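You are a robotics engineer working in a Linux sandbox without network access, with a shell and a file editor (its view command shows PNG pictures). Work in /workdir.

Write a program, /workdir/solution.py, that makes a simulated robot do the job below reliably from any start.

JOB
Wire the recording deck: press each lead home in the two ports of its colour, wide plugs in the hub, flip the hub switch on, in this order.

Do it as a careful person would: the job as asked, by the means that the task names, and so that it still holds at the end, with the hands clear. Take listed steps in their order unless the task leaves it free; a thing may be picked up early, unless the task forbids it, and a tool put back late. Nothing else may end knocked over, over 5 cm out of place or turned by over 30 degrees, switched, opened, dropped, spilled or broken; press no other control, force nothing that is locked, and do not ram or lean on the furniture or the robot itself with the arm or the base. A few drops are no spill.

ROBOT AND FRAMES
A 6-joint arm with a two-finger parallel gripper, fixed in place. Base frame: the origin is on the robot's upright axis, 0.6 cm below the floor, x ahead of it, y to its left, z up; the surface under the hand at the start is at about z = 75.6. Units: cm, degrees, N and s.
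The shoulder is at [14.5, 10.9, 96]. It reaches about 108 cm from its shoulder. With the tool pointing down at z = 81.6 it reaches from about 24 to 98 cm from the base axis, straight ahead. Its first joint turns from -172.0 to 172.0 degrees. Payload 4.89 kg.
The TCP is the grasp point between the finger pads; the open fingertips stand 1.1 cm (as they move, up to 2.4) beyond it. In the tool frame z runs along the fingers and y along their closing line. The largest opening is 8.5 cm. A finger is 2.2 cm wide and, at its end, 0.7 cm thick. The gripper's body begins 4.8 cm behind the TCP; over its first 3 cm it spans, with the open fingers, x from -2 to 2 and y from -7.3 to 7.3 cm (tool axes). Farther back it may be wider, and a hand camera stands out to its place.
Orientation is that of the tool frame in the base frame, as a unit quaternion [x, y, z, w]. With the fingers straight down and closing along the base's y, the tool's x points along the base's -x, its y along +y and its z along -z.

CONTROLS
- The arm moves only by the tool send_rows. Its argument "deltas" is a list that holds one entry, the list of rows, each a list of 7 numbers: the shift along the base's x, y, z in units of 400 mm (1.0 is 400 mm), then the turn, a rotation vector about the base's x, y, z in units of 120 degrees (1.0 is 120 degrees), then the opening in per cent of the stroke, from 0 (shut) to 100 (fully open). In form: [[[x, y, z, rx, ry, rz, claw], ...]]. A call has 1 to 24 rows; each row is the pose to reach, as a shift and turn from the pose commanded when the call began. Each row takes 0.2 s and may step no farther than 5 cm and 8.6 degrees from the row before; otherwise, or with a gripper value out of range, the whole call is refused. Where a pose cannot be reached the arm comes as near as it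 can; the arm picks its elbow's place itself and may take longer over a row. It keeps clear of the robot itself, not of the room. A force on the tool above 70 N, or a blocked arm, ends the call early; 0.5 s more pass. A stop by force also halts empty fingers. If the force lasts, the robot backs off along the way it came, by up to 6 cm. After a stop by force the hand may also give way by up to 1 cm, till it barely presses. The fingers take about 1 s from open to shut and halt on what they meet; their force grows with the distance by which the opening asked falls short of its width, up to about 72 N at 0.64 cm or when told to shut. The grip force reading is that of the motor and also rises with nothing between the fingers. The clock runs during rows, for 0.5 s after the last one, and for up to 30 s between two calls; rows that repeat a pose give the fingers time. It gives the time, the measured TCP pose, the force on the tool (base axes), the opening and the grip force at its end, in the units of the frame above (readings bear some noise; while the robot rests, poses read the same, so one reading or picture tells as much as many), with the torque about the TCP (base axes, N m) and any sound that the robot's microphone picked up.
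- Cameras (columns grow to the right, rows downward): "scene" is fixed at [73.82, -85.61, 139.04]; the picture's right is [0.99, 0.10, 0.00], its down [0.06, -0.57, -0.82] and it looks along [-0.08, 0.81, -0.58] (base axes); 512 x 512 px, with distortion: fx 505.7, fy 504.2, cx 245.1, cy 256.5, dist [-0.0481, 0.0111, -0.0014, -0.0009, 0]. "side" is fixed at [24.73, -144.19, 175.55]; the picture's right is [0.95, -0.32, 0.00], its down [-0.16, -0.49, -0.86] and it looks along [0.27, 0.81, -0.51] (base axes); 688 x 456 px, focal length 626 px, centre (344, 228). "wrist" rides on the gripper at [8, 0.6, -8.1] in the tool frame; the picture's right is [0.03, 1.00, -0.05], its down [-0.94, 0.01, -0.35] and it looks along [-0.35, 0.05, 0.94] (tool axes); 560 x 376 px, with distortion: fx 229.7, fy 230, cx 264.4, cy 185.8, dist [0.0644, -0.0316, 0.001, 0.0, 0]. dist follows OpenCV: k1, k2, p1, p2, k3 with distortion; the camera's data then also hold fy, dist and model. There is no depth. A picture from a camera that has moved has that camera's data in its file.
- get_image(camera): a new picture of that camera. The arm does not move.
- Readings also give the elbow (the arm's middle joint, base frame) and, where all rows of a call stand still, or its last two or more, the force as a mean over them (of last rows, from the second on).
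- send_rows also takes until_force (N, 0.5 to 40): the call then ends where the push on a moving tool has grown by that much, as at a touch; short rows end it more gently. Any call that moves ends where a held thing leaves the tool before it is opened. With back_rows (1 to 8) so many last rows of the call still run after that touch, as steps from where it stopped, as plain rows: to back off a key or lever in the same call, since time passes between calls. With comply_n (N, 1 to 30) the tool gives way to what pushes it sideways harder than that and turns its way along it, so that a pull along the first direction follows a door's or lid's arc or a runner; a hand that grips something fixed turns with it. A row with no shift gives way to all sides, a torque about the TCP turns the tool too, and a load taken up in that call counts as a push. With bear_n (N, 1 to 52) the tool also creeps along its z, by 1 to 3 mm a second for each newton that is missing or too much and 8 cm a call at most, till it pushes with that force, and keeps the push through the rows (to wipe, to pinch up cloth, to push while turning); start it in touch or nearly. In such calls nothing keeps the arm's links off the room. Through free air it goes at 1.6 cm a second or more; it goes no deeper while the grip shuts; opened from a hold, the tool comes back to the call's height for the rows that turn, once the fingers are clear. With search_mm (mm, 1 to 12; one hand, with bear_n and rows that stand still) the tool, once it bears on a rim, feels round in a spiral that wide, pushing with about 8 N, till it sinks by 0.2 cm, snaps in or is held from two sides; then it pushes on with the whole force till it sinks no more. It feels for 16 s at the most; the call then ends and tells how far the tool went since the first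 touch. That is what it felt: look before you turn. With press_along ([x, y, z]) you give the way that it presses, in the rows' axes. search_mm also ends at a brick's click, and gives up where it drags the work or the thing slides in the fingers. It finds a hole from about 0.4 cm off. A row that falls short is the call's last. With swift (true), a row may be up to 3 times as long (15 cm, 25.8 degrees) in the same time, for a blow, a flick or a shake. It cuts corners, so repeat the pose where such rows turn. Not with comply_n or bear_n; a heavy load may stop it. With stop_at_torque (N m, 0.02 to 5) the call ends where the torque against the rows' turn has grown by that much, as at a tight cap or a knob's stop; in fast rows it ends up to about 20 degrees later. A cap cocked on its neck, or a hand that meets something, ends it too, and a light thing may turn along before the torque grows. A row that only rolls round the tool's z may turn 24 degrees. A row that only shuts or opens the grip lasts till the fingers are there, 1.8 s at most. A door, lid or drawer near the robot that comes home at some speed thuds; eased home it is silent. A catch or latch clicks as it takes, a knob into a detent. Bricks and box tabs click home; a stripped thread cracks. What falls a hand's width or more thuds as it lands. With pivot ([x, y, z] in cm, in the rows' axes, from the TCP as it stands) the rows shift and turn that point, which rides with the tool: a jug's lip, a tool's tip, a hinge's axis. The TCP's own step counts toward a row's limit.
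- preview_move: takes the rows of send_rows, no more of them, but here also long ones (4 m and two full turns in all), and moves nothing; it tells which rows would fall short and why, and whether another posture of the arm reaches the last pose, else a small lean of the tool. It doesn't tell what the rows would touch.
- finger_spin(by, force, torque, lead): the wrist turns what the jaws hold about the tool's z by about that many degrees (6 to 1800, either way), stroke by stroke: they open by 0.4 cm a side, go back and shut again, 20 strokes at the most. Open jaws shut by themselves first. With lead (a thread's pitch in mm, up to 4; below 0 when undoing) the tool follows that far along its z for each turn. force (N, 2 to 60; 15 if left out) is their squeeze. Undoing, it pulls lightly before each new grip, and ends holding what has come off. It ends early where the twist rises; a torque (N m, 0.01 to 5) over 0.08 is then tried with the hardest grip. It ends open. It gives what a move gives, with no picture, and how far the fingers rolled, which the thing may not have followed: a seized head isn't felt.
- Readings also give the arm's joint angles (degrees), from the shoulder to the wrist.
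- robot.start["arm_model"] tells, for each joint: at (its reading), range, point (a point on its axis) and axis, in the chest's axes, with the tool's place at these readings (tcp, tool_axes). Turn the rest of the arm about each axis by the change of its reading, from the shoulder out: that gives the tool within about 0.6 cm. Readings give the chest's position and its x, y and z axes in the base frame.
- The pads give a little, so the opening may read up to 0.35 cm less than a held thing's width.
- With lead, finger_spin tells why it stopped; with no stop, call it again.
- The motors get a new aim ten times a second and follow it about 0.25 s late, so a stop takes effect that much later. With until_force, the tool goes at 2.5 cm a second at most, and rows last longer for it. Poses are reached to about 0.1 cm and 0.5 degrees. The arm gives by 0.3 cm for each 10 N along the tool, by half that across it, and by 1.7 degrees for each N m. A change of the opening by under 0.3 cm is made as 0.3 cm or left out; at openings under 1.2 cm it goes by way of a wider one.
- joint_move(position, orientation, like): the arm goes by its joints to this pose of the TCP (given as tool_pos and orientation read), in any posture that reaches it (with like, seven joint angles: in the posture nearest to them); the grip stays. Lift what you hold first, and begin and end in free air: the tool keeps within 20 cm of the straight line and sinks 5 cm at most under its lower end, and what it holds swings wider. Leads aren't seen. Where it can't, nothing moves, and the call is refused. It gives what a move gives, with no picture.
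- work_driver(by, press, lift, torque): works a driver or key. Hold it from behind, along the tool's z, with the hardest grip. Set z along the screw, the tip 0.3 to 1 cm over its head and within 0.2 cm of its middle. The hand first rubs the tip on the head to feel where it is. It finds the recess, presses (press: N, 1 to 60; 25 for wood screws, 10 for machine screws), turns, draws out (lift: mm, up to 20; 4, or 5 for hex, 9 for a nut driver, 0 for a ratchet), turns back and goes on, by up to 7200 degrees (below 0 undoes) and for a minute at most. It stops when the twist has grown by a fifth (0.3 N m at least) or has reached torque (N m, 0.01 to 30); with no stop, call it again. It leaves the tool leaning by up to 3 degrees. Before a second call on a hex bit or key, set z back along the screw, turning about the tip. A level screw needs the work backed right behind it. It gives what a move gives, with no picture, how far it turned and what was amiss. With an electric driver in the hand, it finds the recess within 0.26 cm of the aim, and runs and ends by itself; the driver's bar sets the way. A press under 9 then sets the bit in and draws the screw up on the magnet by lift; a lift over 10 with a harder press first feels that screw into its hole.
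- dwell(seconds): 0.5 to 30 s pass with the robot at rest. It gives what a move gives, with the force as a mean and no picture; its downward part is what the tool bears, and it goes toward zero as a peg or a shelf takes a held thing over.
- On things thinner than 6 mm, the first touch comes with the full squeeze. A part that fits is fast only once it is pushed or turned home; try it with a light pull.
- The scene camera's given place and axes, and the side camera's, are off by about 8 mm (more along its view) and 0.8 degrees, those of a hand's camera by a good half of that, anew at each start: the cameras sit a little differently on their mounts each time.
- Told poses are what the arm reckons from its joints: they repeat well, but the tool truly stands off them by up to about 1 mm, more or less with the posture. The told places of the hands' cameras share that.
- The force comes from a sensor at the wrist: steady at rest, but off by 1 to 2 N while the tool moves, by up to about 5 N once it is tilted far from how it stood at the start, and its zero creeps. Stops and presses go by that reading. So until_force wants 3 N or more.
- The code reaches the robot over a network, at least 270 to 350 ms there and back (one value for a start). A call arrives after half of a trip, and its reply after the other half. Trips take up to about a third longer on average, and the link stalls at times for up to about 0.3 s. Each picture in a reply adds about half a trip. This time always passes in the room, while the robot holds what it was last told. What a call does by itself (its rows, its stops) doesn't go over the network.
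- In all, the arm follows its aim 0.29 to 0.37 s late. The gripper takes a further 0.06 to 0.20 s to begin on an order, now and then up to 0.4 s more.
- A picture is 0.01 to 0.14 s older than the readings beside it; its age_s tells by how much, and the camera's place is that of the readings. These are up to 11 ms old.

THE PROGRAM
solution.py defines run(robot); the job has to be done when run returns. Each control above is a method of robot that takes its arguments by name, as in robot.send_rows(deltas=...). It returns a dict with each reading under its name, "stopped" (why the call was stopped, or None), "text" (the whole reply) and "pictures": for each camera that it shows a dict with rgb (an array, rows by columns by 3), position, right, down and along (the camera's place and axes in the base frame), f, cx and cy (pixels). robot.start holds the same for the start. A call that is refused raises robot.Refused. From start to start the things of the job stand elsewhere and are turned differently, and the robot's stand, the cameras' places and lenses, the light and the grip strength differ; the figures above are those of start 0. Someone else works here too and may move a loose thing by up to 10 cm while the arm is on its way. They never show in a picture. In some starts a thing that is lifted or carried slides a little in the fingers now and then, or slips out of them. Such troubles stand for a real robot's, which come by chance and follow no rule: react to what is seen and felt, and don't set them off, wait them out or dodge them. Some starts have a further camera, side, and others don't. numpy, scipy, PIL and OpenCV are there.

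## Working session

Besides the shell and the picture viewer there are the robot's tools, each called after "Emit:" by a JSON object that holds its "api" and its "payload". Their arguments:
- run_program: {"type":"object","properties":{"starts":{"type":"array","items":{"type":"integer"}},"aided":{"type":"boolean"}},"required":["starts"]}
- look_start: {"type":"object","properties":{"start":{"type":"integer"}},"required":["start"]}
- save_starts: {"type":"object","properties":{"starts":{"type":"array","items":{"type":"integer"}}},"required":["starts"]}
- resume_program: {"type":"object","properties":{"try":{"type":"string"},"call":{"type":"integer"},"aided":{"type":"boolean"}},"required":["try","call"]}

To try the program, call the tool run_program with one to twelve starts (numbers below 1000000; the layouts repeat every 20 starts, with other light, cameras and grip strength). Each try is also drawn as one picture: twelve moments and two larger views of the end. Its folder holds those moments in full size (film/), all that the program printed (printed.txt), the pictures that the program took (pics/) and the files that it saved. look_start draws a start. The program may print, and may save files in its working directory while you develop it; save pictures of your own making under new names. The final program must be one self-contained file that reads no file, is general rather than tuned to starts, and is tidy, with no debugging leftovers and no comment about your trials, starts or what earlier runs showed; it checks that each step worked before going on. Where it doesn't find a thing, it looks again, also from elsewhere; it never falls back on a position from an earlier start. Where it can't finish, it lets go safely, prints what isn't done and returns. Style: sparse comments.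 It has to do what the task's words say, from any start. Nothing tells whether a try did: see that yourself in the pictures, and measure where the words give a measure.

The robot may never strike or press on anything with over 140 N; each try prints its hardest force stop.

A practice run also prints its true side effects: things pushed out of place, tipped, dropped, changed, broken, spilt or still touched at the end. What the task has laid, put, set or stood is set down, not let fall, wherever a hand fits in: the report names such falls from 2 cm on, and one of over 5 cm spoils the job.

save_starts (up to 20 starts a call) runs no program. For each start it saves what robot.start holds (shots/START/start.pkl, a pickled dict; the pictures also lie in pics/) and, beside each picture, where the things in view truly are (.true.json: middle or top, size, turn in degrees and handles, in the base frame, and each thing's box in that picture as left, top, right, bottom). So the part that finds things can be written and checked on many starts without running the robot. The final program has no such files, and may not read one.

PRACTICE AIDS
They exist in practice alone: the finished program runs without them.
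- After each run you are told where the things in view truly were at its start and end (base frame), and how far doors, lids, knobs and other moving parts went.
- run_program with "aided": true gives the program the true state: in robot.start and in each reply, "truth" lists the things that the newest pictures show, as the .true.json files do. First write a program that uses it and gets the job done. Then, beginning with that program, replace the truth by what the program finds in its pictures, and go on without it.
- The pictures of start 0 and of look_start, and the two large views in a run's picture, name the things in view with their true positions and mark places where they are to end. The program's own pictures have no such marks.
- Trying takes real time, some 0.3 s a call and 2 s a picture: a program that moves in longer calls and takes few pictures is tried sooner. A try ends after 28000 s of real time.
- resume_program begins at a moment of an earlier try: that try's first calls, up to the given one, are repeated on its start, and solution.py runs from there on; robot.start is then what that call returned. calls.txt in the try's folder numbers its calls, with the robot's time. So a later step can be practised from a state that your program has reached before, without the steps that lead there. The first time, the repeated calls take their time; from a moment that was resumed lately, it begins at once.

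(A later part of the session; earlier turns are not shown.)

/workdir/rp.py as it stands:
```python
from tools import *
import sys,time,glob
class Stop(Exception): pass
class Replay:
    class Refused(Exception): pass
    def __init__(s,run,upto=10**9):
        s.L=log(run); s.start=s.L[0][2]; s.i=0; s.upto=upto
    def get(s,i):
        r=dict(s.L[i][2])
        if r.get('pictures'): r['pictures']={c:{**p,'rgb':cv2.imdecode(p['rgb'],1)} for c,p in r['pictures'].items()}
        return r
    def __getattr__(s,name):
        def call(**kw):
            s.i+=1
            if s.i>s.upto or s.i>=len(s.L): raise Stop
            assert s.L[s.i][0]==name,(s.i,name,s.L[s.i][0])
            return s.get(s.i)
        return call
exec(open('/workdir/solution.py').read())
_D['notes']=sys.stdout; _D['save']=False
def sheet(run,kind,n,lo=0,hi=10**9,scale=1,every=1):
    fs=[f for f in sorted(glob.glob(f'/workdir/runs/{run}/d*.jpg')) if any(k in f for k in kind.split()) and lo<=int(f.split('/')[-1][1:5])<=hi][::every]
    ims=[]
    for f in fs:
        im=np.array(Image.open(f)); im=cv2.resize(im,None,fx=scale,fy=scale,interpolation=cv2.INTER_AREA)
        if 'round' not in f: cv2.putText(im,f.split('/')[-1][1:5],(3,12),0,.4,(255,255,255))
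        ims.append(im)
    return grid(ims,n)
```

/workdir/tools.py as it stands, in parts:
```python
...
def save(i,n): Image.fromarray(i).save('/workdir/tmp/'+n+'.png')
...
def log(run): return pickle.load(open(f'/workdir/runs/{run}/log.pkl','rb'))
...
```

Emit:
{"api": "run_program", "payload": {"starts": [0,1,2,3,5,6,8,10], "aided": true}}

```text
start 0: the program ran to its end; ended at 1238 s after 570 calls; force stops 0; side effects: none; picture: runs/007_start0/film.png
truly, at the start (base frame, cm): red lead middle [72.9, -19.7, 77.0]; wide red plug middle [82.7, -25.2, 77.2], turned -99.0 degrees; narrow red plug middle [78.8, -27.9, 77.2], turned -125.0 degrees; yellow lead middle [81.9, 14.6, 77.0]; wide yellow plug middle [90.8, 8.2, 77.2], turned -145.0 degrees; narrow yellow plug middle [88.7, 6.3, 77.2], turned -133.0 degrees; green lead middle [64.1, -41.5, 77.1]; wide green plug middle [71.7, -41.0, 77.2], turned -112.0 degrees; narrow green plug middle [75.8, -40.3, 77.3], turned -117.0 degrees; white lead middle [75.3, -12.3, 77.1]; wide white plug middle [85.7, -14.2, 77.2], turned -57.0 degrees; narrow white plug middle [85.0, -9.7, 77.2], turned -80.0 degrees; orange lead middle [69.0, -27.1, 77.1]; round orange plug middle [80.0, -30.7, 77.3], turned -110.0 degrees; round orange plug middle [77.8, -33.3, 77.3], turned -108.0 degrees; blue lead middle [73.6, -2.6, 77.0]
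truly, at the end (base frame, cm): red lead middle [71.8, -28.3, 77.2]; wide red plug middle [79.8, -21.4, 78.4], turned -105.0 degrees; narrow red plug middle [83.7, -30.0, 77.2], turned -82.0 degrees; yellow lead middle [72.8, 3.7, 77.0]; wide yellow plug middle [84.4, 6.7, 77.2], turned -100.0 degrees; narrow yellow plug middle [81.7, -4.6, 77.2], turned -118.0 degrees; green lead middle [65.2, -32.0, 77.4]; wide green plug middle [75.5, -34.0, 77.4], turned -116.0 degrees; narrow green plug middle [75.3, -29.7, 77.2], turned -110.0 degrees; white lead middle [73.9, -24.5, 78.2]; wide white plug middle [82.7, -20.2, 77.8], turned -45.0 degrees; narrow white plug middle [83.9, -31.8, 79.2], turned -111.0 degrees; orange lead middle [74.3, -28.6, 77.7]; round orange plug middle [86.4, -22.9, 79.2], turned -103.0 degrees; round orange plug middle [82.9, -37.9, 79.2], turned -103.0 degrees; blue lead middle [80.0, -12.0, 77.0]

start 1: the program ran to its end; ended at 1276 s after 586 calls; force stops 0; side effects: none; picture: runs/007_start1/film.png
truly, at the start (base frame, cm): red lead middle [60.0, -14.6, 75.7]; wide red plug middle [71.0, -14.4, 75.9], turned -97.0 degrees; narrow red plug middle [70.4, -18.6, 75.9], turned -97.0 degrees; yellow lead middle [65.3, 18.4, 75.7]; wide yellow plug middle [76.2, 17.3, 75.9], turned -106.0 degrees; narrow yellow plug middle [75.3, 14.5, 75.9], turned -118.0 degrees; green lead middle [60.8, -29.7, 76.0]; wide green plug middle [71.4, -36.1, 75.9], turned -121.0 degrees; narrow green plug middle [64.3, -39.4, 75.9], turned -137.0 degrees; white lead middle [64.3, -5.4, 75.7]; wide white plug middle [75.2, -5.2, 75.9], turned -111.0 degrees; narrow white plug middle [74.2, -11.2, 75.9], turned -123.0 degrees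; orange lead middle [58.6, -25.1, 75.7]; round orange plug middle [71.3, -23.5, 76.0], turned -90.0 degrees; round orange plug middle [67.5, -29.7, 76.0], turned -99.0 degrees; blue lead middle [64.7, 0.5, 75.8]
truly, at the end (base frame, cm): red lead middle [61.8, -13.6, 75.8]; wide red plug middle [72.3, -14.9, 75.9], turned -101.0 degrees; narrow red plug middle [72.3, -12.4, 76.2], turned -76.0 degrees; yellow lead middle [67.1, 8.5, 76.2]; wide yellow plug middle [70.3, 1.2, 76.1], turned -137.0 degrees; narrow yellow plug middle [79.5, 8.5, 77.8], turned -95.0 degrees; green lead middle [68.6, 0.4, 76.9]; wide green plug middle [78.5, -3.9, 77.8], turned -97.0 degrees; narrow green plug middle [79.0, 2.0, 77.9], turned -94.0 degrees; white lead middle [63.8, -19.8, 76.2]; wide white plug middle [68.5, -5.5, 76.0], turned -47.0 degrees; narrow white plug middle [76.1, -26.9, 77.8], turned -94.0 degrees; orange lead middle [64.2, -28.8, 76.4]; round orange plug middle [73.8, -27.6, 76.2], turned -101.0 degrees; round orange plug middle [76.1, -32.9, 77.9], turned -95.0 degrees; blue lead middle [69.0, -24.0, 77.4]

start 2: the program ran to its end; ended at 1350 s after 610 calls; force stops 1, the hardest at 85 N; side effects: none; picture: runs/007_start2/film.png
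truly, at the start (base frame, cm): red lead middle [72.7, -12.0, 76.0]; wide red plug middle [82.4, -5.8, 76.2], turned -56.0 degrees; narrow red plug middle [81.9, -8.4, 76.2], turned -44.0 degrees; yellow lead middle [75.0, 17.0, 76.0]; wide yellow plug middle [85.8, 20.1, 76.2], turned -79.0 degrees; narrow yellow plug middle [85.7, 15.8, 76.2], turned -94.0 degrees; green lead middle [67.8, -31.9, 76.0]; wide green plug middle [78.7, -28.3, 76.2], turned -66.0 degrees; narrow green plug middle [78.2, -36.7, 76.2], turned -100.0 degrees; white lead middle [69.7, 0.0, 76.0]; wide white plug middle [80.4, -2.1, 76.2], turned -110.0 degrees; narrow white plug middle [79.8, -4.0, 76.2], turned -99.0 degrees; orange lead middle [66.3, -20.9, 76.0]; round orange plug middle [80.1, -21.2, 76.3], turned -108.0 degrees; round orange plug middle [71.4, -25.2, 76.3], turned -61.0 degrees; blue lead middle [72.9, 6.0, 76.0]
truly, at the end (base frame, cm): red lead middle [73.1, -10.2, 76.0]; wide red plug middle [82.3, -4.3, 76.2], turned -62.0 degrees; narrow red plug middle [82.8, -6.2, 76.2], turned -45.0 degrees; yellow lead middle [74.3, 16.7, 76.0]; wide yellow plug middle [84.1, 22.0, 76.2], turned -85.0 degrees; narrow yellow plug middle [85.9, 13.3, 76.2], turned -97.0 degrees; green lead middle [73.7, -8.6, 77.0]; wide green plug middle [69.7, -14.2, 77.0], turned -152.0 degrees; narrow green plug middle [78.6, -0.9, 76.7], turned 89.0 degrees; white lead middle [71.7, -13.3, 76.7]; wide white plug middle [80.2, -15.0, 76.3], turned -154.0 degrees; narrow white plug middle [81.2, -18.5, 78.3], turned -99.0 degrees; orange lead middle [76.9, -10.5, 78.0]; round orange plug middle [82.7, -9.3, 78.1], turned -97.0 degrees; round orange plug middle [80.8, -24.6, 78.1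], turned -98.0 degrees; blue lead middle [68.2, -8.3, 76.2]

start 3: the program ran to its end; ended at 979 s after 485 calls; force stops 0; side effects: none; picture: runs/007_start3/film.png
truly, at the start (base frame, cm): red lead middle [41.6, 45.8, 75.5]; wide red plug middle [47.0, 55.7, 75.7], turned -45.0 degrees; narrow red plug middle [49.9, 52.7, 75.7], turned -44.0 degrees; yellow lead middle [19.1, 74.0, 75.4]; wide yellow plug middle [29.5, 78.1, 75.7], turned -112.0 degrees; narrow yellow plug middle [29.8, 71.0, 75.7], turned -100.0 degrees; green lead middle [57.9, 30.9, 75.5]; wide green plug middle [58.2, 41.0, 75.7], turned -36.0 degrees; narrow green plug middle [65.9, 40.3, 75.7], turned -11.0 degrees; white lead middle [36.1, 54.5, 75.7]; wide white plug middle [44.8, 62.7, 75.8], turned -18.0 degrees; narrow white plug middle [42.5, 59.8, 75.7], turned -36.0 degrees; orange lead middle [47.5, 40.2, 75.5]; round orange plug middle [53.4, 50.8, 75.8], turned -39.0 degrees; round orange plug middle [58.4, 43.8, 75.8], turned -65.0 degrees; blue lead middle [30.3, 62.2, 75.5]
truly, at the end (base frame, cm): red lead middle [35.9, 65.2, 77.2]; wide red plug middle [47.4, 59.4, 76.1], turned -151.0 degrees; narrow red plug middle [28.8, 80.5, 77.7], turned -42.0 degrees; yellow lead middle [32.9, 64.8, 76.5]; wide yellow plug middle [44.5, 64.7, 77.6], turned -47.0 degrees; narrow yellow plug middle [33.3, 75.9, 77.6], turned -44.0 degrees; green lead middle [32.5, 62.1, 76.4]; wide green plug middle [42.0, 67.1, 77.6], turned -50.0 degrees; narrow green plug middle [37.9, 71.2, 77.7], turned -43.0 degrees; white lead middle [35.4, 54.9, 75.6]; wide white plug middle [45.5, 59.8, 75.7], turned -57.0 degrees; narrow white plug middle [43.9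, 60.6, 75.8], turned -56.0 degrees; orange lead middle [49.9, 44.6, 76.3]; round orange plug middle [51.9, 57.6, 77.7], turned -45.0 degrees; round orange plug middle [62.7, 46.7, 77.6], turned -46.0 degrees; blue lead middle [51.7, 48.2, 77.3]

start 5: the program ran to its end; ended at 1037 s after 517 calls; force stops 0; side effects: none; picture: runs/007_start5/film.png
truly, at the start (base frame, cm): red lead middle [59.5, -4.0, 75.8]; wide red plug middle [69.8, 0.9, 76.0], turned -78.0 degrees; narrow red plug middle [70.3, -3.7, 76.0], turned -73.0 degrees; yellow lead middle [60.4, 27.6, 75.8]; wide yellow plug middle [71.9, 26.7, 76.0], turned -99.0 degrees; narrow yellow plug middle [70.0, 24.4, 76.0], turned -91.0 degrees; green lead middle [59.3, -27.0, 75.8]; wide green plug middle [66.3, -20.9, 76.0], turned -76.0 degrees; narrow green plug middle [72.5, -26.5, 76.0], turned -77.0 degrees; white lead middle [62.7, 10.6, 75.8]; wide white plug middle [72.7, 4.5, 76.0], turned -139.0 degrees; narrow white plug middle [69.8, 4.3, 76.0], turned -105.0 degrees; orange lead middle [55.3, -10.3, 75.8]; round orange plug middle [66.6, -12.0, 76.1], turned -118.0 degrees; round orange plug middle [64.4, -16.0, 76.1], turned -133.0 degrees; blue lead middle [62.2, 19.5, 75.8]
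truly, at the end (base frame, cm): red lead middle [62.1, 5.2, 76.2]; wide red plug middle [74.0, 3.1, 77.9], turned -92.0 degrees; narrow red plug middle [69.2, -1.2, 76.1], turned -110.0 degrees; yellow lead middle [64.7, 13.9, 76.9]; wide yellow plug middle [74.1, 6.5, 77.9], turned -91.0 degrees; narrow yellow plug middle [74.3, 22.2, 77.9], turned -86.0 degrees; green lead middle [63.9, 12.2, 77.0]; wide green plug middle [74.2, 9.9, 77.9], turned -93.0 degrees; narrow green plug middle [74.1, 15.7, 77.9], turned -84.0 degrees; white lead middle [62.9, -10.3, 76.8]; wide white plug middle [73.7, -7.1, 77.9], turned -91.0 degrees; narrow white plug middle [73.6, -13.1, 77.9], turned -92.0 degrees; orange lead middle [63.4, -11.4, 76.6]; round orange plug middle [74.1, -3.7, 78.0], turned -91.0 degrees; round orange plug middle [73.7, -19.1, 78.0], turned -92.0 degrees; blue lead middle [64.8, 9.5, 77.0]

start 6: the program ran to its end; ended at 1042 s after 526 calls; force stops 0; side effects: none; picture: runs/007_start6/film.png
truly, at the start (base frame, cm): red lead middle [58.8, 16.9, 76.8]; wide red plug middle [67.9, 24.9, 76.9], turned -27.0 degrees; narrow red plug middle [65.1, 22.5, 76.9], turned -36.0 degrees; yellow lead middle [51.5, 46.9, 76.9]; wide yellow plug middle [61.3, 53.1, 76.9], turned -50.0 degrees; narrow yellow plug middle [58.9, 53.0, 76.9], turned -41.0 degrees; green lead middle [55.7, 1.3, 76.7]; wide green plug middle [66.9, 1.8, 76.9], turned -96.0 degrees; narrow green plug middle [65.5, -2.0, 76.9], turned -112.0 degrees; white lead middle [53.2, 34.0, 76.7]; wide white plug middle [62.4, 35.2, 76.9], turned -128.0 degrees; narrow white plug middle [64.9, 31.2, 76.9], turned -96.0 degrees; orange lead middle [56.1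, 9.3, 76.8]; round orange plug middle [64.9, 13.4, 77.0], turned -92.0 degrees; round orange plug middle [69.0, 7.1, 77.0], turned -98.0 degrees; blue lead middle [52.4, 41.9, 76.7]
truly, at the end (base frame, cm): red lead middle [61.9, 15.0, 76.8]; wide red plug middle [67.9, 24.5, 77.0], turned -27.0 degrees; narrow red plug middle [66.0, 24.2, 76.9], turned -16.0 degrees; yellow lead middle [57.2, 37.9, 77.7]; wide yellow plug middle [67.4, 31.8, 78.8], turned -81.0 degrees; narrow yellow plug middle [64.4, 47.1, 78.8], turned -73.0 degrees; green lead middle [62.9, 30.8, 78.2]; wide green plug middle [66.8, 35.1, 78.8], turned -80.0 degrees; narrow green plug middle [65.6, 40.9, 78.8], turned -79.0 degrees; white lead middle [60.9, 12.8, 77.6]; wide white plug middle [69.9, 18.3, 78.8], turned -78.0 degrees; narrow white plug middle [70.8, 12.5, 78.9], turned -84.0 degrees; orange lead middle [61.8, 12.3, 78.9]; round orange plug middle [69.5, 21.7, 78.9], turned -79.0 degrees; round orange plug middle [72.2, 6.6, 78.8], turned -80.0 degrees; blue lead middle [62.4, 11.1, 78.1]

start 8: the program ran to its end; ended at 1190 s after 577 calls; force stops 0; side effects: none; picture: runs/007_start8/film.png
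truly, at the start (base frame, cm): red lead middle [65.5, -3.9, 77.4]; wide red plug middle [75.5, -8.9, 77.6], turned -137.0 degrees; narrow red plug middle [71.2, -13.8, 77.6], turned -135.0 degrees; yellow lead middle [69.6, 17.4, 77.5]; wide yellow plug middle [81.0, 19.6, 77.6], turned -54.0 degrees; narrow yellow plug middle [77.3, 21.6, 77.6], turned -34.0 degrees; green lead middle [58.1, -32.3, 77.3]; wide green plug middle [64.4, -23.1, 77.6], turned -56.0 degrees; narrow green plug middle [71.1, -33.8, 77.6], turned -90.0 degrees; white lead middle [66.8, 5.2, 77.4]; wide white plug middle [76.7, -1.3, 77.6], turned -135.0 degrees; narrow white plug middle [73.6, -1.3, 77.6], turned -107.0 degrees; orange lead middle [59.4, -17.5, 77.4]; round orange plug middle [70.1, -19.2, 77.7], turned -108.0 degrees; round orange plug middle [70.3, -21.0, 77.7], turned -100.0 degrees; blue lead middle [63.5, 15.1, 77.6]
truly, at the end (base frame, cm): red lead middle [70.3, 18.1, 79.0]; wide red plug middle [72.0, 7.0, 78.4], turned 136.0 degrees; narrow red plug middle [84.2, 21.8, 79.6], turned -98.0 degrees; yellow lead middle [73.1, 19.3, 77.8]; wide yellow plug middle [82.1, 15.0, 77.6], turned -88.0 degrees; narrow yellow plug middle [83.1, 15.5, 79.5], turned -100.0 degrees; green lead middle [72.0, 9.7, 78.1]; wide green plug middle [80.9, 3.3, 79.6], turned -103.0 degrees; narrow green plug middle [81.7, 8.9, 79.6], turned -92.0 degrees; white lead middle [65.6, -11.9, 78.0]; wide white plug middle [71.5, -13.6, 77.8], turned -121.0 degrees; narrow white plug middle [76.6, -19.3, 79.6], turned -103.0 degrees; orange lead middle [66.9, -16.0, 78.1]; round orange plug middle [78.6, -10.2, 79.6], turned -100.0 degrees; round orange plug middle [75.9, -25.4, 79.6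], turned -101.0 degrees; blue lead middle [69.8, -17.6, 78.6]

start 10: the program ran to its end; ended at 1039 s after 512 calls; force stops 0; side effects: none; picture: runs/007_start10/film.png
truly, at the start (base frame, cm): red lead middle [63.9, -1.6, 77.2]; wide red plug middle [74.0, 4.0, 77.4], turned -80.0 degrees; narrow red plug middle [74.9, -3.1, 77.4], turned -64.0 degrees; yellow lead middle [62.9, 30.5, 77.3]; wide yellow plug middle [73.5, 33.7, 77.4], turned -72.0 degrees; narrow yellow plug middle [71.1, 36.5, 77.4], turned -74.0 degrees; green lead middle [70.1, -26.0, 76.9]; wide green plug middle [72.2, -17.4, 77.4], turned -41.0 degrees; narrow green plug middle [78.5, -17.1, 77.4], turned -68.0 degrees; white lead middle [64.4, 6.4, 77.3]; wide white plug middle [75.5, 9.1, 77.4], turned -58.0 degrees; narrow white plug middle [73.4, 9.9, 77.4], turned -69.0 degrees; orange lead middle [62.9, -7.8, 77.2]; round orange plug middle [75.1, -5.9, 77.5], turned -87.0 degrees; round orange plug middle [71.2, -13.7, 77.5], turned -137.0 degrees; blue lead middle [64.4, 18.2, 77.2]
truly, at the end (base frame, cm): red lead middle [66.5, 2.7, 77.6]; wide red plug middle [77.6, 9.0, 79.4], turned -80.0 degrees; narrow red plug middle [76.2, -3.4, 77.4], turned -79.0 degrees; yellow lead middle [61.2, 23.0, 77.2]; wide yellow plug middle [70.3, 29.5, 77.4], turned 134.0 degrees; narrow yellow plug middle [68.5, 30.7, 77.4], turned 136.0 degrees; green lead middle [67.5, 15.1, 78.1]; wide green plug middle [77.0, 16.0, 79.3], turned -86.0 degrees; narrow green plug middle [76.2, 21.8, 79.3], turned -82.0 degrees; white lead middle [70.9, -8.6, 79.0]; wide white plug middle [79.0, -1.0, 79.3], turned 98.0 degrees; narrow white plug middle [79.5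, -6.9, 79.3], turned 95.0 degrees; orange lead middle [76.5, 0.8, 79.0]; round orange plug middle [78.7, 2.5, 79.3], turned -85.0 degrees; round orange plug middle [80.6, -12.8, 79.3], turned -85.0 degrees; blue lead middle [72.3, -8.2, 78.4]
```

```bash
cd /workdir; cat > sm.py <<'E'
import sys,glob,re
def summary(d):
    t=open(d+'/notes.txt').read(); out=[]
    for r in re.split(r'\nround ',t)[1:]:
        call=r.split()[2]; m=re.search(r'-> (\w+) (\w+)',r)
        if not m: out.append(f'{call}:end'); continue
        s=m[1][0]+m[2][0].upper()
        g=re.search(r'grasp cost (\S+) firm (\w+) body (\w+)',r)
        if g: s+=('' if g[2]=='True' else 'b' if g[3]=='True' else 'c')+(f'{float(g[1]):.1f}' if float(g[1])>.7 else '')
        if 'snap' in r: s+='+'
        if 'search' in r: s+='S'
        if 'blocked' in r: s+='K'
        if re.search(r'carried.*stopped',r): s+='#'
        if 'aside' in r: s+='>'
        if 'FAILED' in r:
            last=[l.split()[0] for l in r.split('FAILED')[0].strip().split('\n') if l.split()[0] not in('aside','carried')][-1]
            s=f'{call}:{s}!{last}'
        elif '+' not in s and '>' not in s: s=f'{call}:{s}?'
        out.append(s)
    print(d.split('/')[-1],' '.join(out),'EXC' if 'Traceback' in t else '',open(d+'/printed.txt').read().strip()[-80:])
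for d in sorted(glob.glob(f'/workdir/runs/{sys.argv[1]}*'),key=lambda d:int(d.split('start')[-1])): summary(d)
E
python sm.py 007; grep -h -A12 -m1 slider runs/007_start{0,1,2}/notes.txt | cut -c1-150
```

```text
007_start0 rO+ 65:nYS>!1.23 105:nYS>!1.38 rOc2.6> 166:rOK>!blocked rO+ nW+ wW+ 285:aW? 302:aW? 322:wYS>!1.49 361:rO!close 374:wYS>!1.54 413:nR0.8!landed 428:wYS>!1.56 467:rO!close 480:rO!close 493:wR0.8S>!1.51 532:wG2.4>!held 556:end  
007_start1 rO+ nY+ nW+ wG+ rB+ 177:nG1.6#!shut nG+ rB+ rOc2.7> wYb2.7> 297:aW? 317:wYS>!1.24 358:wYS>!1.17 398:aG? 418:nR#!shut 439:wWS>!2.33 478:rO!landed 494:wWS>!2.30 533:wWS>!2.25 572:end  
007_start2 rO+ rO+ wWc2.6> nW+ 142:wW0.9>!held 166:wG!landed 181:wWS>!-0.14 217:wWSK>!-0.85 250:rBK>!blocked 281:nGS#>!-0.36 317:rBS>!-0.04 354:nYS>!0.69 392:nYS>!0.78 431:rBS>!-0.07 466:nYS? 500:nY#!shut nGb2.4> 541:wGSK>!-0.70 575:nG#!shut 596:end  
007_start3 wG+ nGb2.7> nG+ rO+ rB+ nY+ 195:rB? 225:nW#!shut wY0.8+ nR+ rO+ 333:nWc2.8!landed 349:nWb6.9!shut 367:nWb6.9!shut 385:nWb8.8!shut 403:wW21.8!landed 419:nWb11.5!shut 437:wW23.2!landed 453:nWb12.2!shut 471:end  
007_start5 nY+ 63:wG>!held rO+ rO+ nW+ wY+ 201:nR#!shut nWb4.1> wR+ wW+ rB+ wG+ nG+ 381:rB1.6!landed rBc2.8> rBc2.6> 438:rB>!held 462:nR1.4#!shut nRc2.7> 503:end  
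007_start6 rO+ wW+ wG+ rO+ nW+ 178:nG>!held rB+ 230:nG? aG+ 277:aG? nYc3.8> wYb2.5> nY+ wY0.8+S 399:nRb35.0!landed 415:aG? rB+ 462:aO? 481:nR!close 512:end  
007_start8 wG+ nG+ rB+ nY+ 147:aY? nR+S rB+ rOc2.9> rO+ rO+ 317:wWc2.7!shut nWc2.9> nW1.9+ 383:wWS>!1.79 428:aB? 448:aY? 469:wR1.0S>!1.81 508:wR1.0>!shut 529:wR>!held 553:end  
007_start10 wG+ nG+ rO+ rO+ rB+ nYc2.8> nWc2.6> nW+S wR+ rBb3.0> rB+ 336:aR? 356:aR? 375:aR? 394:aR? wW+ 441:aR? 460:aR? 479:aR? 498:end  
  slider [ 5.12 -4.69  6.8 ] [265]
  pushed [ 0.07 -3.28  0.04] [0.07 1.45 0.1 ] ['heard: click', 'stopped in row 22: the force on the tool changed by as much ']
  slider [ 5.03 -7.6   6.8 ] [254]
--
  slider [ 5.52 -4.78  6.8 ] [252]
  pushed [ 0.03 -3.37  0.06] [-0.86  2.22 -0.8 ] ['heard: click', 'stopped in row 22: the force on the tool changed by as much ']
  slider [ 5.55 -7.76  6.8 ] [261]
--
  slider [ 2.57 -1.56  6.8 ] [278]
  pushed [-0.02 -3.29  0.06] [-1.33  2.23 -0.5 ] ['heard: click', 'stops so far: 1, the hardest at 85 N', 'stopped in row 21: the force on the tool ch
  slider [ 2.62 -4.46  6.8 ] [270]
```

```bash
cd /workdir && cat > rd.sh <<'E'
#!/bin/sh
# rd.sh run call : one round's notes
awk -v c="$2" '/^round /{p=($4==c)} p' /workdir/runs/$1/notes.txt | grep -v '^   [wnr][A-Z](' | cut -c1-${3:-150}
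E
chmod +x rd.sh; grep -h ^frame runs/007_*/notes.txt | cut -c1-60; ./rd.sh 007_start0 65; ./rd.sh 007_start1 317; ./rd.sh 007_start2 181
```

```text
frame [ 86.74 -17.97  76.77] -13.1 [ 7.    0.6  -6.67] b-27.
frame [ 76.84 -12.26  75.43] -6.6 [ 7.59  0.34 -7.32] b-27.2
frame [79.24  7.61 76.95] 6.7 [ 8.18  0.32 -7.97] b-27.23 o-
frame [84.96 -7.73 75.76] -8.1 [ 7.99  0.4  -7.61] b-27.19 o
frame [48.83 61.76 75.3 ] 45.3 [ 7.98  0.31 -8.44] b-27.21 o
frame [75.24  1.41 75.51] -1.2 [ 7.2  -0.3  -8.34] b-27.20 o
frame [69.58 26.97 76.43] 10.5 [ 8.31  0.01 -7.94] b-27.20 o
frame [78.71 -4.96 77.2 ] -10.3 [ 7.27  0.3  -7.69] b-27.22 
round 1 call 65 t 120 seated 1
   seat orange -20.5 [ 0.1  -0.03 -0.01] 0.75 0.5
  -> narrow yellow to 21.0
   close [ 0.   -0.01  0.  ] -1 0.86
   grasp cost 0.27 firm True body True gap 2.04 [-0.45 -0.15  0.22] skew -0 lean 8 z 0.45 true [-0.21  0.13  0.01] 0 tilt 90
   landed [0.04 0.02 0.14] 
   shut 1.28 71.7 
   carried [-0.26  0.34 -0.25] 1.28 
   held [ 0.1  -0.01  0.  ] pitch 2.0 score 0.70 true [-0.25  0.13  0.1 ] -0 tilt 90
      -0.65 [-0.64  0.02 -0.11] [-0.36 -0.22 -0.91] 1.28 
      -0.30 [-0.45  0.07 -0.1 ] [-3.69 -0.35  0.4 ] 1.28 
      0.05 [-0.25  0.09 -0.07] [-9.31 -1.13  1.39] 1.28 
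      0.40 [ 0.08  0.06 -0.08] [-10.84  -1.14   0.67] 1.28 
      0.75 [ 0.39  0.05 -0.06] [-11.48  -1.75   1.18] 1.28 
      1.10 [ 0.78  0.04 -0.06] [-11.92  -0.99   1.32] 1.28 
      1.45 [ 1.1   0.05 -0.07] [-12.32  -1.17   1.5 ] 1.28 
   held [-0.02 -0.   -0.  ] pitch -2.6 score 0.70 true [-0.15  0.14  0.06] -1 tilt 92
   search [1.13 0.09 0.05] [-6.35 -0.2   0.09] 1.28 ['the tool went since the first touch: [0.32, -0.05, 0.05]', 'stopped in row 3: it sank and bears 
      1.23 [ 1.09 -0.03 -0.05] [-3.19 -1.76 -1.37] 1.28 
   aside [-8. 21.] 1
   carried [-0.21 -0.25 -0.15] 1.28 
   FAILED
round 11 call 317 t 644 seated 6
   seat white -14.5 [-0.37  0.02 -0.  ] 0.11 0.38
   seat green 14.5 [-0.04 -0.2  -0.  ] 0.26 0.87
   seat blue -27.2 [-0.03 -0.04  0.01] 0.06 0.53
   seat yellow 21.0 [ 0.45 -0.1  -0.01] 0.67 0.99
   seat green 8.5 [ 0.58 -0.03 -0.01] 0.5 0.94
   seat blue -1.7 [ 0.66 -0.13 -0.01] 0.46 0.61
  -> wide yellow to 5.1
   close [ 0.03 -0.01  0.01] 0 0.85
   grasp cost 0.08 firm True body True gap 2.74 [-0.15  0.    0.22] skew 0 lean 8 z 0.46 true [-0.04  0.11  0.01] 0 tilt 90
   landed [0.02 0.   0.06] 
   shut 1.68 27.5 
   carried [-0.53  0.57 -0.46] 1.68 
   held [0.02 0.01 0.  ] pitch -0.1 score 0.74 true [-0.07  0.06  0.04] 1 tilt 90
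      -0.85 [-0.83 -0.    0.01] [-0.98  0.19 -0.57] 1.68 
      -0.50 [-0.48 -0.02  0.02] [-0.42 -0.08 -0.93] 1.68 
      -0.15 [-0.13  0.01  0.  ] [-0.41 -0.57 -0.64] 1.68 
      0.20 [0.2  0.01 0.04] [-0.76  0.64 -0.71] 1.68 
      0.55 [ 0.48 -0.    0.  ] [-3.16 -0.44 -1.04] 1.68 
      0.90 [0.71 0.01 0.02] [-9.41  0.01  0.82] 1.68 
      1.25 [0.88 0.02 0.03] [-14.66   0.97   1.56] 1.68 
   held [ 0.02  0.01 -0.  ] pitch -0.6 score 0.76 true [-0.15  0.04 -0.  ] -0 tilt 89
   search [ 0.79 -0.02  0.05] [-5.98  0.85 -0.03] 1.68 ['the tool went since the first touch: [0.2, -0.02, 0.02]', 'stopped in row 3: it sank and bear
      0.89 [ 0.79 -0.   -0.01] [-2.53  1.84  0.09] 1.68 
      1.24 [ 0.87 -0.    0.03] [-12.92   0.84   2.54] 1.68 
   aside [-9.6 17.8] 1
   carried [-0.42  0.07 -0.91] 1.68 
   FAILED
round 6 call 181 t 340 seated 0
  -> wide white to -8.5
   close [ 0.06 -0.03  0.  ] 0 0.86
   grasp cost 0.67 firm True body True gap 2.34 [-0.45  0.2   0.22] skew -0 lean 8 z 0.45 true [-0.09  0.03  0.09] -0 tilt 85
   landed [ 0.07 -0.05  0.08] ['stops so far: 1, the hardest at 85 N']
   shut 1.67 46.7 ['stops so far: 1, the hardest at 85 N']
   carried [0.91 1.45 0.04] 1.73 ['stops so far: 1, the hardest at 85 N']
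   held [ 0.05  0.02 -0.  ] pitch 3.1 score 0.31 true [-0.16  0.03  0.06] -0 tilt 85
      -0.85 [-1.33 -0.06  0.02] [-16.02   1.29   4.53] 1.73 ['stops so far: 1, the hardest at 85 N']
   held [ 0.37 -0.    0.  ] pitch 12.7 score 0.42 true [-0.6   0.08  0.01] 1 tilt 88
   search [-0.66  0.35 -0.13] [-7.25  0.42  1.34] 1.67 ['the tool went since the first touch: [0.32, 0.28, -0.1]', 'stops so far: 1, the hardest at 85
      -0.56 [-0.66 -0.02 -0.02] [-2.71 -1.55  0.83] 1.67 ['stops so far: 1, the hardest at 85 N']
      -0.21 [-0.63 -0.03 -0.01] [-12.94  -2.24   2.18] 1.67 ['stops so far: 1, the hardest at 85 N']
      -0.14 [-0.62 -0.02  0.  ] [-16.24  -2.14   2.21] 1.67 ['stops so far: 1, the hardest at 85 N']
   aside [-7.2 -7. ] 1
   carried [-0.11  0.25  0.64] 1.67 ['stops so far: 1, the hardest at 85 N']
   FAILED
```

```bash
cd /workdir && ./rd.sh 007_start2 142; python - <<'E'
from rp import *
L=log('007_start2')
for i,(n,k,r) in enumerate(L):
    if 'stops so far' in r.get('text',''): 
        for j in range(i-2,i+2): print(j,L[j][0],{a:(np.array(b)[0][-1] if a=='deltas' else b) for a,b in L[j][1].items()},L[j][2].get('tool_pos'),L[j][2].get('force'),L[j][2]['stopped'])
        break
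save(np.vstack([sheet('007_start2','round',2,hi=190),sheet('007_start0','round',2,hi=110)]),'b')
E
```

```text
round 4 call 142 t 268 seated 3
  -> wide white to -8.5
   close [-0.02  0.03  0.01] 1 0.78
   grasp cost 0.93 firm True body True gap 2.74 [-0.15 -0.    0.51] skew 0 lean 2 z 0.46 true [-0.07 -0.06  0.09] 0 tilt 87
   landed [-0.02  0.   -0.06] 
   shut 1.67 47.2 
   carried [ 0.4   0.42 -0.17] 1.73 
   held [0.   0.02 0.01] pitch 1.9 score 0.17 true [-0.04  0.08  0.01] -3 tilt 87
   aside [-9.6  1. ] 1
   carried [ 1.71 -2.8  -0.13] 1.67 
   FAILED
157 send_rows {'deltas': array([ 0.  , -0.  ,  0.04,  0.  ,  0.  , -0.  , 27.82])} [75.38, -5.39, 80.03] [-0.2, -0.4, 0.1] None
158 send_rows {'deltas': array([-0.  , -0.  ,  0.15, -0.  ,  0.  ,  0.  , 27.82])} [75.42, -5.59, 85.95] [4.8, -6.2, -6.9] None
159 send_rows {'deltas': array([  0.16,   0.55,   0.07,   0.01,   0.08,  -0.  , 100.  ])} [79.27, 3.65, 85.73] [2.8, -19.6, -9.7] stopped in row 5: the force on the tool passed its limit at 85 N (the readings are from after the stop); the commanded pose is now the measured one
160 get_image {'camera': 'wrist'} None None None
```

View /workdir/tmp/b.png

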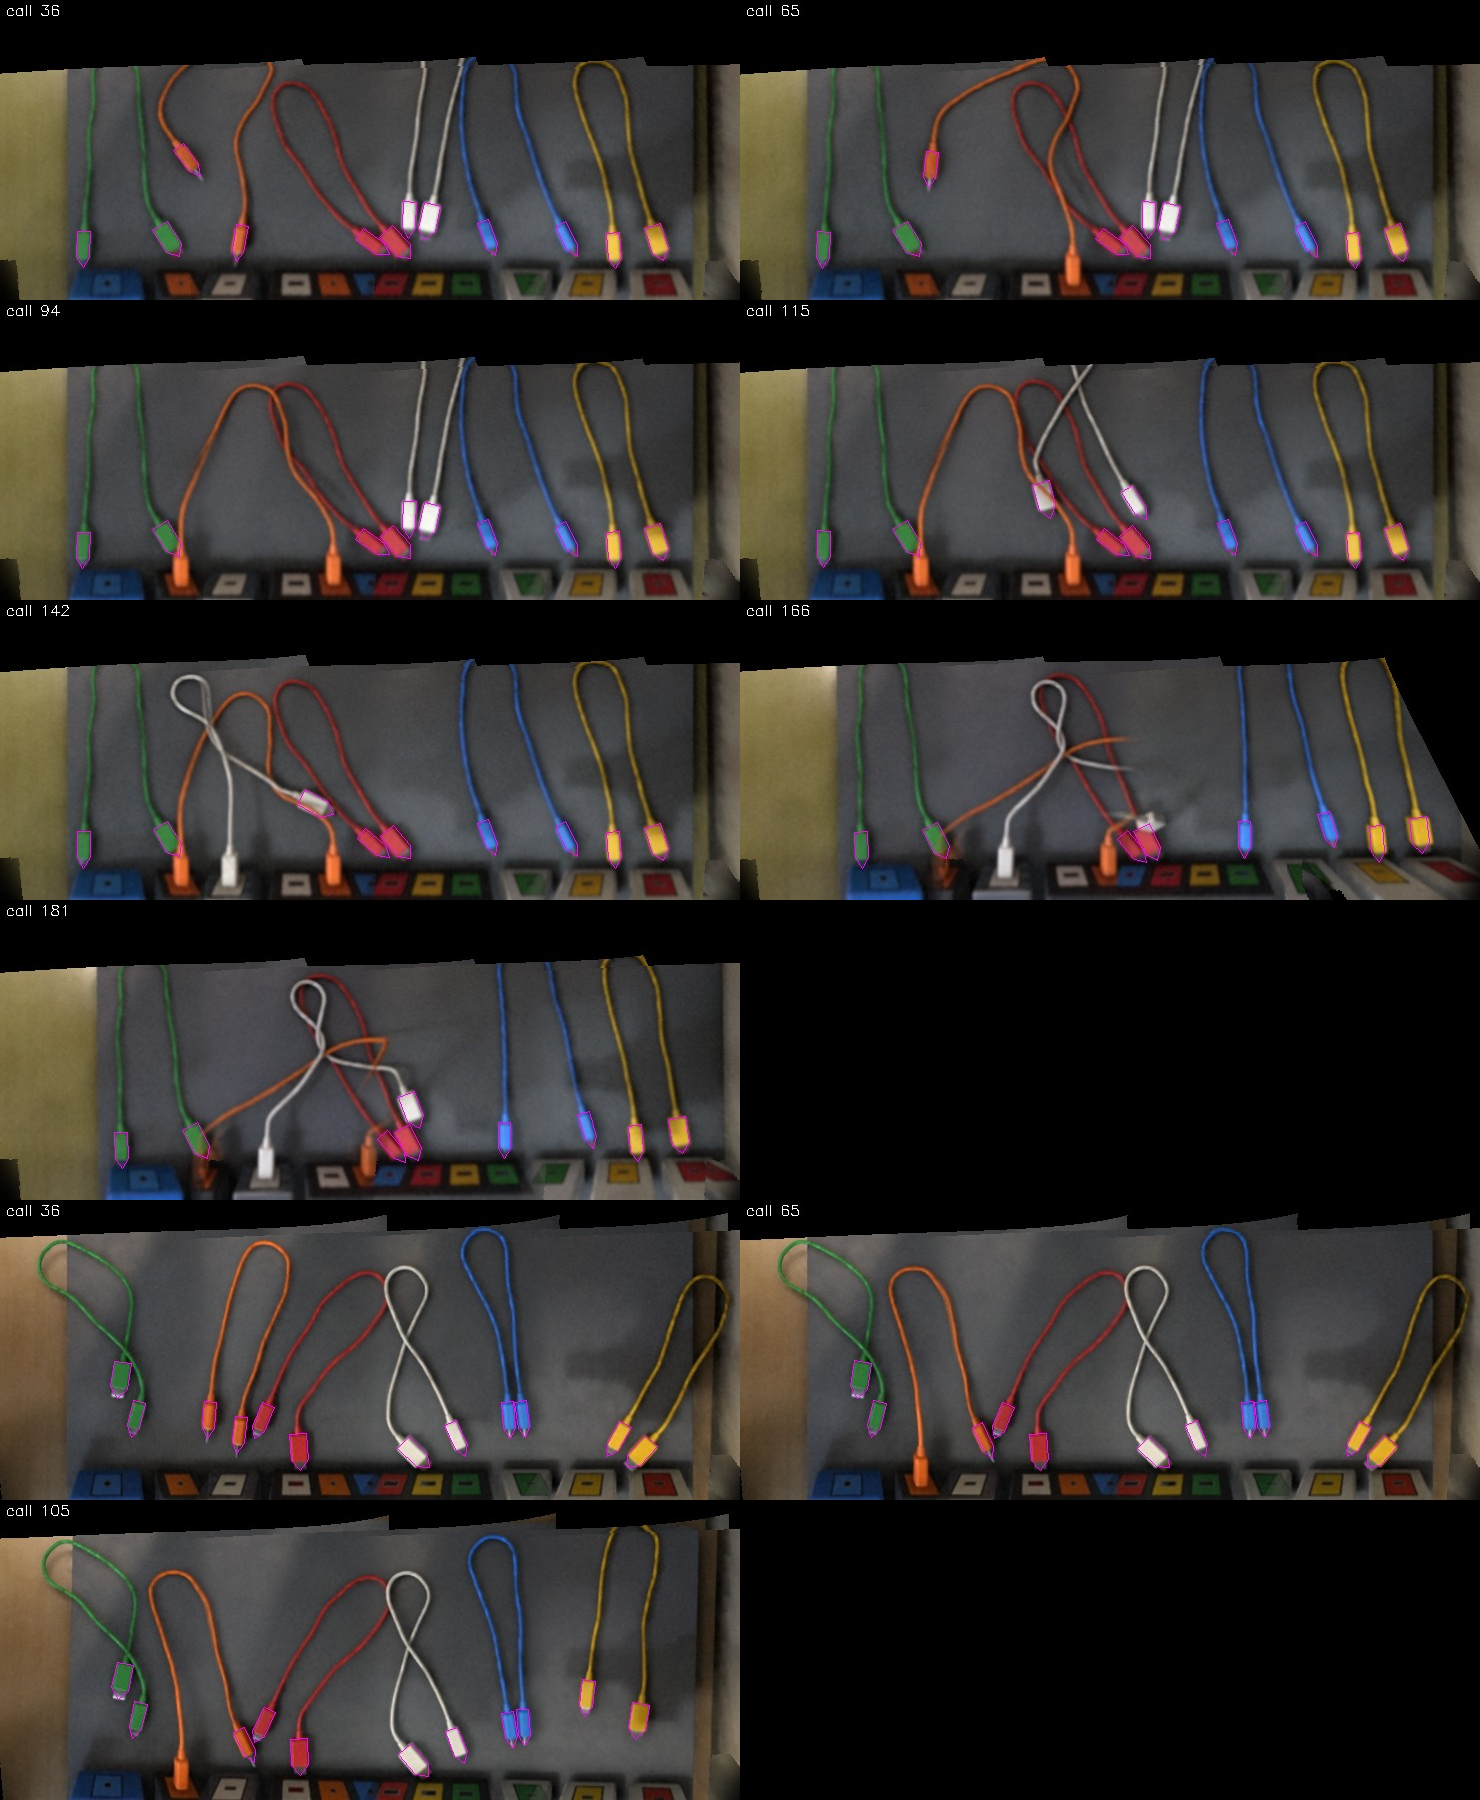

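```bash
cd /workdir && cat > pf.py <<'E'
import sys,glob,re
for d in sorted(glob.glob(f'/workdir/runs/{sys.argv[1]}*'),key=lambda d:int(d.split('start')[-1])):
    t=open(d+'/notes.txt').read(); print(d[-7:],'grip',re.findall(r'shut \S+ (\S+)',t)[:3]); n=0
    for r in re.split(r'\nround ',t)[1:]:
        m=re.search(r'-> (\w+) (\w+) to (\S+)',r)
        rows=re.findall(r'\n      (\S+) \[(.*?)\] \[(.*?)\](.*)',r.split('search')[0])
        if m and rows and n<int(sys.argv[2]):
            n+=1; print('  ',m[1][0]+m[2][0].upper(),m[3],' '.join(f"{float(p.split()[0]):.2f}:{-float(f.split()[0]):.0f}"+('*' if 'snap' in e else '') for a,p,f,e in rows if -float(f.split()[0])>1.5),'Fz',rows[-1][2].split()[2])
E
python pf.py 007 7
```

```text
_start0 grip ['71.3', '71.7', '71.9']
   rO -20.5 -1.01:3 -0.66:4 -0.46:8 -0.28:14 0.11:12* Fz 0.79
   nY 21.0 -0.45:4 -0.25:9 0.08:11 0.39:11 0.78:12 1.10:12 Fz 1.5
   nY 21.0 0.61:3 0.80:10 1.11:12 Fz 2.54
   rO -5.1 -0.31:2 -0.09:7 0.25:6 0.41:12 0.83:12* Fz 3.86
   nW -14.5 -0.05:4 0.18:10 0.53:9* Fz 1.23
   wW -8.5 -0.17:3 0.01:7 0.25:13 0.66:11* Fz 1.09
   wY 5.1  Fz -0.32
_start1 grip ['28.1', '28.0', '27.5']
   rO -20.5 -1.08:3 -0.76:4 -0.57:9 -0.40:15 -0.00:13* Fz 1.35
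   nY 21.0 -0.45:5 -0.28:10 0.12:9* Fz -0.08
   nW -14.5 -0.43:5 -0.30:11 0.14:10* Fz 1.07
   wG 8.5 -0.68:4 -0.46:10 -0.29:15 0.08:15* Fz 1.09
   rB -27.2 -0.62:4 -0.42:8 -0.11:12 0.25:12 0.53:11 1.02:10* Fz 1.91
   nG 14.5 -0.32:2 -0.14:7 0.06:14 0.36:13* Fz 4.48
   rB -1.7 -0.28:2 -0.00:5 0.17:11 0.60:10* Fz 0.74
_start2 grip ['46.4', '47.1', '40.8']
   rO -5.1 -1.03:3 -0.83:7 -0.49:10 -0.37:15 -0.03:16* Fz 2.58
   rO -20.5 -1.07:3 -0.80:6 -0.60:9 -0.39:17 -0.05:16* Fz 2.64
   nW -14.5 -0.43:5 -0.31:10 0.01:15* Fz 2.89
   wW -8.5 -1.33:16 Fz 4.53
   nG 14.5 -0.87:8 -0.86:16 Fz 2.62
   rB -27.2 -0.54:2 -0.46:14 Fz 2.04
   nY 21.0 -0.94:9 -0.94:16 Fz 4.05
_start3 grip ['71.5', '71.7', '71.4']
   wG 8.5 -0.64:3 -0.42:9 -0.07:9* Fz 2.51
   nG 14.5 -0.43:4 -0.20:8 0.13:9* Fz 1.41
   rO -20.5 -0.72:3 -0.45:6 -0.20:9 0.09:12* Fz 2.32
   rB -27.2 -0.62:5 -0.44:10 -0.08:9* Fz 0.94
   nY 21.0 -0.43:4 -0.21:9 0.09:10* Fz 1.54
   rB -1.7 -0.32:6 -0.15:11 -0.11:23 0.02:28 0.02:32 Fz 6.86
   wY 5.1 -0.91:3 -0.70:8 -0.37:9 -0.18:13* Fz 5.59
_start5 grip ['31.0', '30.8', '30.5']
   nY 21.0 -0.44:6 -0.32:12 0.03:15* Fz 3.31
   rO -20.5 -1.04:3 -0.78:6 -0.52:9 -0.38:16 -0.03:16* Fz 4.97
   rO -5.1 -1.02:2 -0.75:5 -0.53:6 -0.35:12 -0.08:16 0.13:19* Fz 3.78
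   nW -14.5 -0.46:5 -0.28:11 0.09:14* Fz 2.16
   wY 5.1 -0.66:5 -0.51:9 -0.18:13 0.04:15* Fz 2.99
   wR 1.7 -0.58:3 -0.40:9 -0.11:12 0.10:14* Fz 6.38
   wW -8.5 -0.65:4 -0.43:10 -0.05:12* Fz 5.81
_start6 grip ['31.5', '31.8', '32.1']
   rO -20.5 -1.05:2 -0.79:5 -0.51:9 -0.38:14 -0.01:15* Fz 0.88
   wW -8.5 -0.62:4 -0.41:10 -0.11:13 0.08:16* Fz 1.62
   wG 8.5 -0.66:4 -0.46:9 -0.15:12 0.12:14* Fz 2.77
   rO -5.1 -0.84:6 -0.56:6 -0.39:11 -0.10:13 0.10:18* Fz 3.88
   nW -14.5 -0.47:6 -0.33:10 0.06:13* Fz 1.86
   rB -27.2 -0.67:4 -0.47:10 -0.25:15 0.07:15* Fz 2.7
   nG 14.5 -0.45:6 -0.24:10 -0.16:17 -0.12:27 -0.06:30 Fz 6.34
_start8 grip ['77.9', '78.2', '77.4']
   wG 8.5 -0.62:4 -0.47:9 -0.12:12 0.08:16* Fz 4.52
   nG 14.5 -0.42:2 -0.24:9 0.08:12* Fz -0.41
   rB -27.2 -0.61:4 -0.46:9 -0.20:13 0.07:16* Fz 3.44
   nY 21.0 -0.45:5 -0.35:10 0.09:10* Fz 0.84
   nR 27.5 -0.15:6 0.01:13 0.04:21 0.47:19 0.95:16 Fz 2.06
   rB -1.7 -0.30:6 -0.13:12 0.10:16 0.31:19* Fz 2.84
   rO -20.5 -0.80:6 -0.53:6 -0.39:13 -0.11:16 0.14:19* Fz 2.77
start10 grip ['42.9', '42.9', '42.6']
   wG 8.5 -0.64:3 -0.40:8 0.03:6* Fz 2.45
   nG 14.5 -0.46:6 -0.27:10 0.08:10* Fz 1.14
   rO -20.5 -0.86:7 -0.53:5 -0.40:12 -0.26:18 0.13:17* Fz 2.16
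   rO -5.1 -0.87:5 -0.55:6 -0.37:12 0.01:12* Fz 2.16
   rB -27.2 -0.56:4 -0.38:9 0.06:7* Fz 0.73
   nW -14.5 -0.41:4 -0.40:15 -0.38:25 -0.29:30 -0.25:30 Fz 4.43
   wR 1.7 -0.60:5 -0.38:8 -0.14:13 -0.06:20 0.02:30* Fz 8.17
```

```bash
cd /workdir && ./rd.sh 007_start6 230 | grep -v seat; ./rd.sh 007_start10 $(grep -B9 -m1 'narrow white to' -m2 runs/007_start10/notes.txt | grep ^round | tail -1 | cut -d' ' -f4) | grep -v seat| cut -c1-120; grep -h "carried.*stopped" runs/007_*/notes.txt | cut -c1-120; grep -h held runs/007_*/notes.txt | awk '{print}' | python -c "
import sys,re,numpy as np
for l in sys.stdin:
    m=re.findall(r'\[(.*?)\]',l); d=np.array(m[0].split(),float); t=np.array(m[1].split(),float) if len(m)>1 else np.zeros(3); sc=float(re.search(r'score (\S+)',l)[1]); p=float(re.search(r'pitch (\S+)',l)[1])
    if abs(d+t).max()>.3 or abs(t).max()>.3 or sc<.2 or abs(p)>6: print(l.rstrip())
"
```

```text
  -> narrow green to 14.5
   close [ 0.03 -0.03  0.  ] -2 0.78
   grasp cost 0.09 firm True body True gap 2.34 [-0.8   0.    0.22] skew 0 lean 8 z 1.10 true [-0.11 -0.03  0.08] 2 tilt 97
   landed [ 0.04 -0.03 -0.02] 
   shut 1.41 31.9 
   carried [ 0.71  0.81 -0.23] 1.41 
   held [ 0.09 -0.    0.01] pitch -2.1 score 0.55 true [-0.24 -0.01  0.1 ] 0 tilt 93
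      -0.65 [-0.62  0.05  0.06] [ 0.19  0.34 -0.37] 1.41 
      -0.30 [-0.45  0.05  0.04] [-5.86  0.12  0.95] 1.41 
      0.00 [-0.24  0.05  0.02] [-9.9  -0.31  2.2 ] 1.37 
      0.35 [-0.16  0.04  0.04] [-16.74   0.14   4.02] 1.37 
      0.70 [-0.12  0.04  0.06] [-26.79  -2.48   6.1 ] 1.37 
      0.88 [-0.06  0.03  0.06] [-30.06  -1.99   6.34] 1.33 
  -> narrow white to -14.5
   close [-0.03 -0.03  0.  ] 0 0.72
   grasp cost 0.00 firm True body True gap 2.34 [-0.45 -0.    0.22] skew -0 lean 8 z 0.45 true [-0.08  0.    0.11] -180 
   landed [ 0.03  0.03 -0.07] 
   shut 1.28 43.0 
   carried [ 0.42 -1.23  0.79] 1.28 
   held [0.17 0.01 0.01] pitch -0.9 score 0.38 true [-0.3  -0.    0.05] -179 tilt 95
      -0.65 [-0.67  0.04  0.02] [ 0.36 -1.29  0.23] 1.28 
      -0.30 [-0.41 -0.01  0.03] [-3.72 -1.4   0.61] 1.28 
      0.05 [-0.4  -0.02 -0.02] [-15.45  -0.14   2.89] 1.28 
      0.40 [-0.38 -0.02 -0.01] [-25.32   0.49   5.21] 1.28 
      0.62 [-0.29 -0.03 -0.06] [-29.73  -1.55   5.16] 1.28 
      0.70 [-0.25 -0.03 -0.09] [-30.44  -1.09   4.43] 1.28 
   held [0.03 0.03 0.  ] pitch 0.1 score 0.37 true [-0.38 -0.04  0.13] -179 tilt 96
   search [ 0.3  -0.09 -0.16] [-7.04 -1.12  1.07] 1.28 ['the tool went since the first touch: [0.6, -0.01, -0.28]', 'hea
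      0.40 [ 0.25  0.05 -0.08] [-2.5  -0.37  0.46] 1.28 
      0.75 [ 0.36  0.03 -0.05] [-12.23   0.01   2.95] 1.28 
      1.10 [ 0.39  0.04 -0.04] [-21.58   0.35   4.63] 1.28 
      1.45 [ 0.41  0.03 -0.01] [-33.64   0.95   6.57] 1.28 
   carried [ 0.59 -1.64 -1.3 ] 1.27 ['stopped in row 7: the force on the tool changed by as much a']
   carried [ 2.86 -3.9  -1.1 ] 1.27 ['stopped in row 5: the force on the tool changed by as much a']
   carried [ 0.98 10.61 -0.04] 1.28 ['stops so far: 1, the hardest at 85 N', 'stopped in row 21: the force on the tool c
   carried [-0.44 -0.47  0.2 ] 1.31 ['stops so far: 1, the hardest at 85 N', 'stopped in row 2: the force on the tool ch
   carried [ 0.06 -4.64 -0.9 ] 1.28 ['stops so far: 1, the hardest at 85 N', 'stopped in row 13: the force on the tool c
   carried [ 0.14 -0.    0.4 ] 1.29 ['stopped in row 8: the force on the tool changed by as much a']
   carried [ 0.91 -0.48 -3.5 ] 1.31 ['stopped in row 7: the force on the tool changed by as much a']
   carried [-6.91  0.36  0.3 ] 1.28 ['stopped in row 7: the force on the tool changed by as much a']Traceback (most recent call last):
  File "<string>", line 4, in <module>
    m=re.findall(r'\[(.*?)\]',l); d=np.array(m[0].split(),float); t=np.array(m[1].split(),float) if len(m)>1 else np.zeros(3); sc=float(re.search(r'score (\S+)',l)[1]); p=float(re.search(r'pitch (\S+)',l)[1])
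                                                                                                                                        ~~~~~~~~~~~~~~~~~~~~~~~~~~~^^^
TypeError: 'NoneType' object is not subscriptable
```

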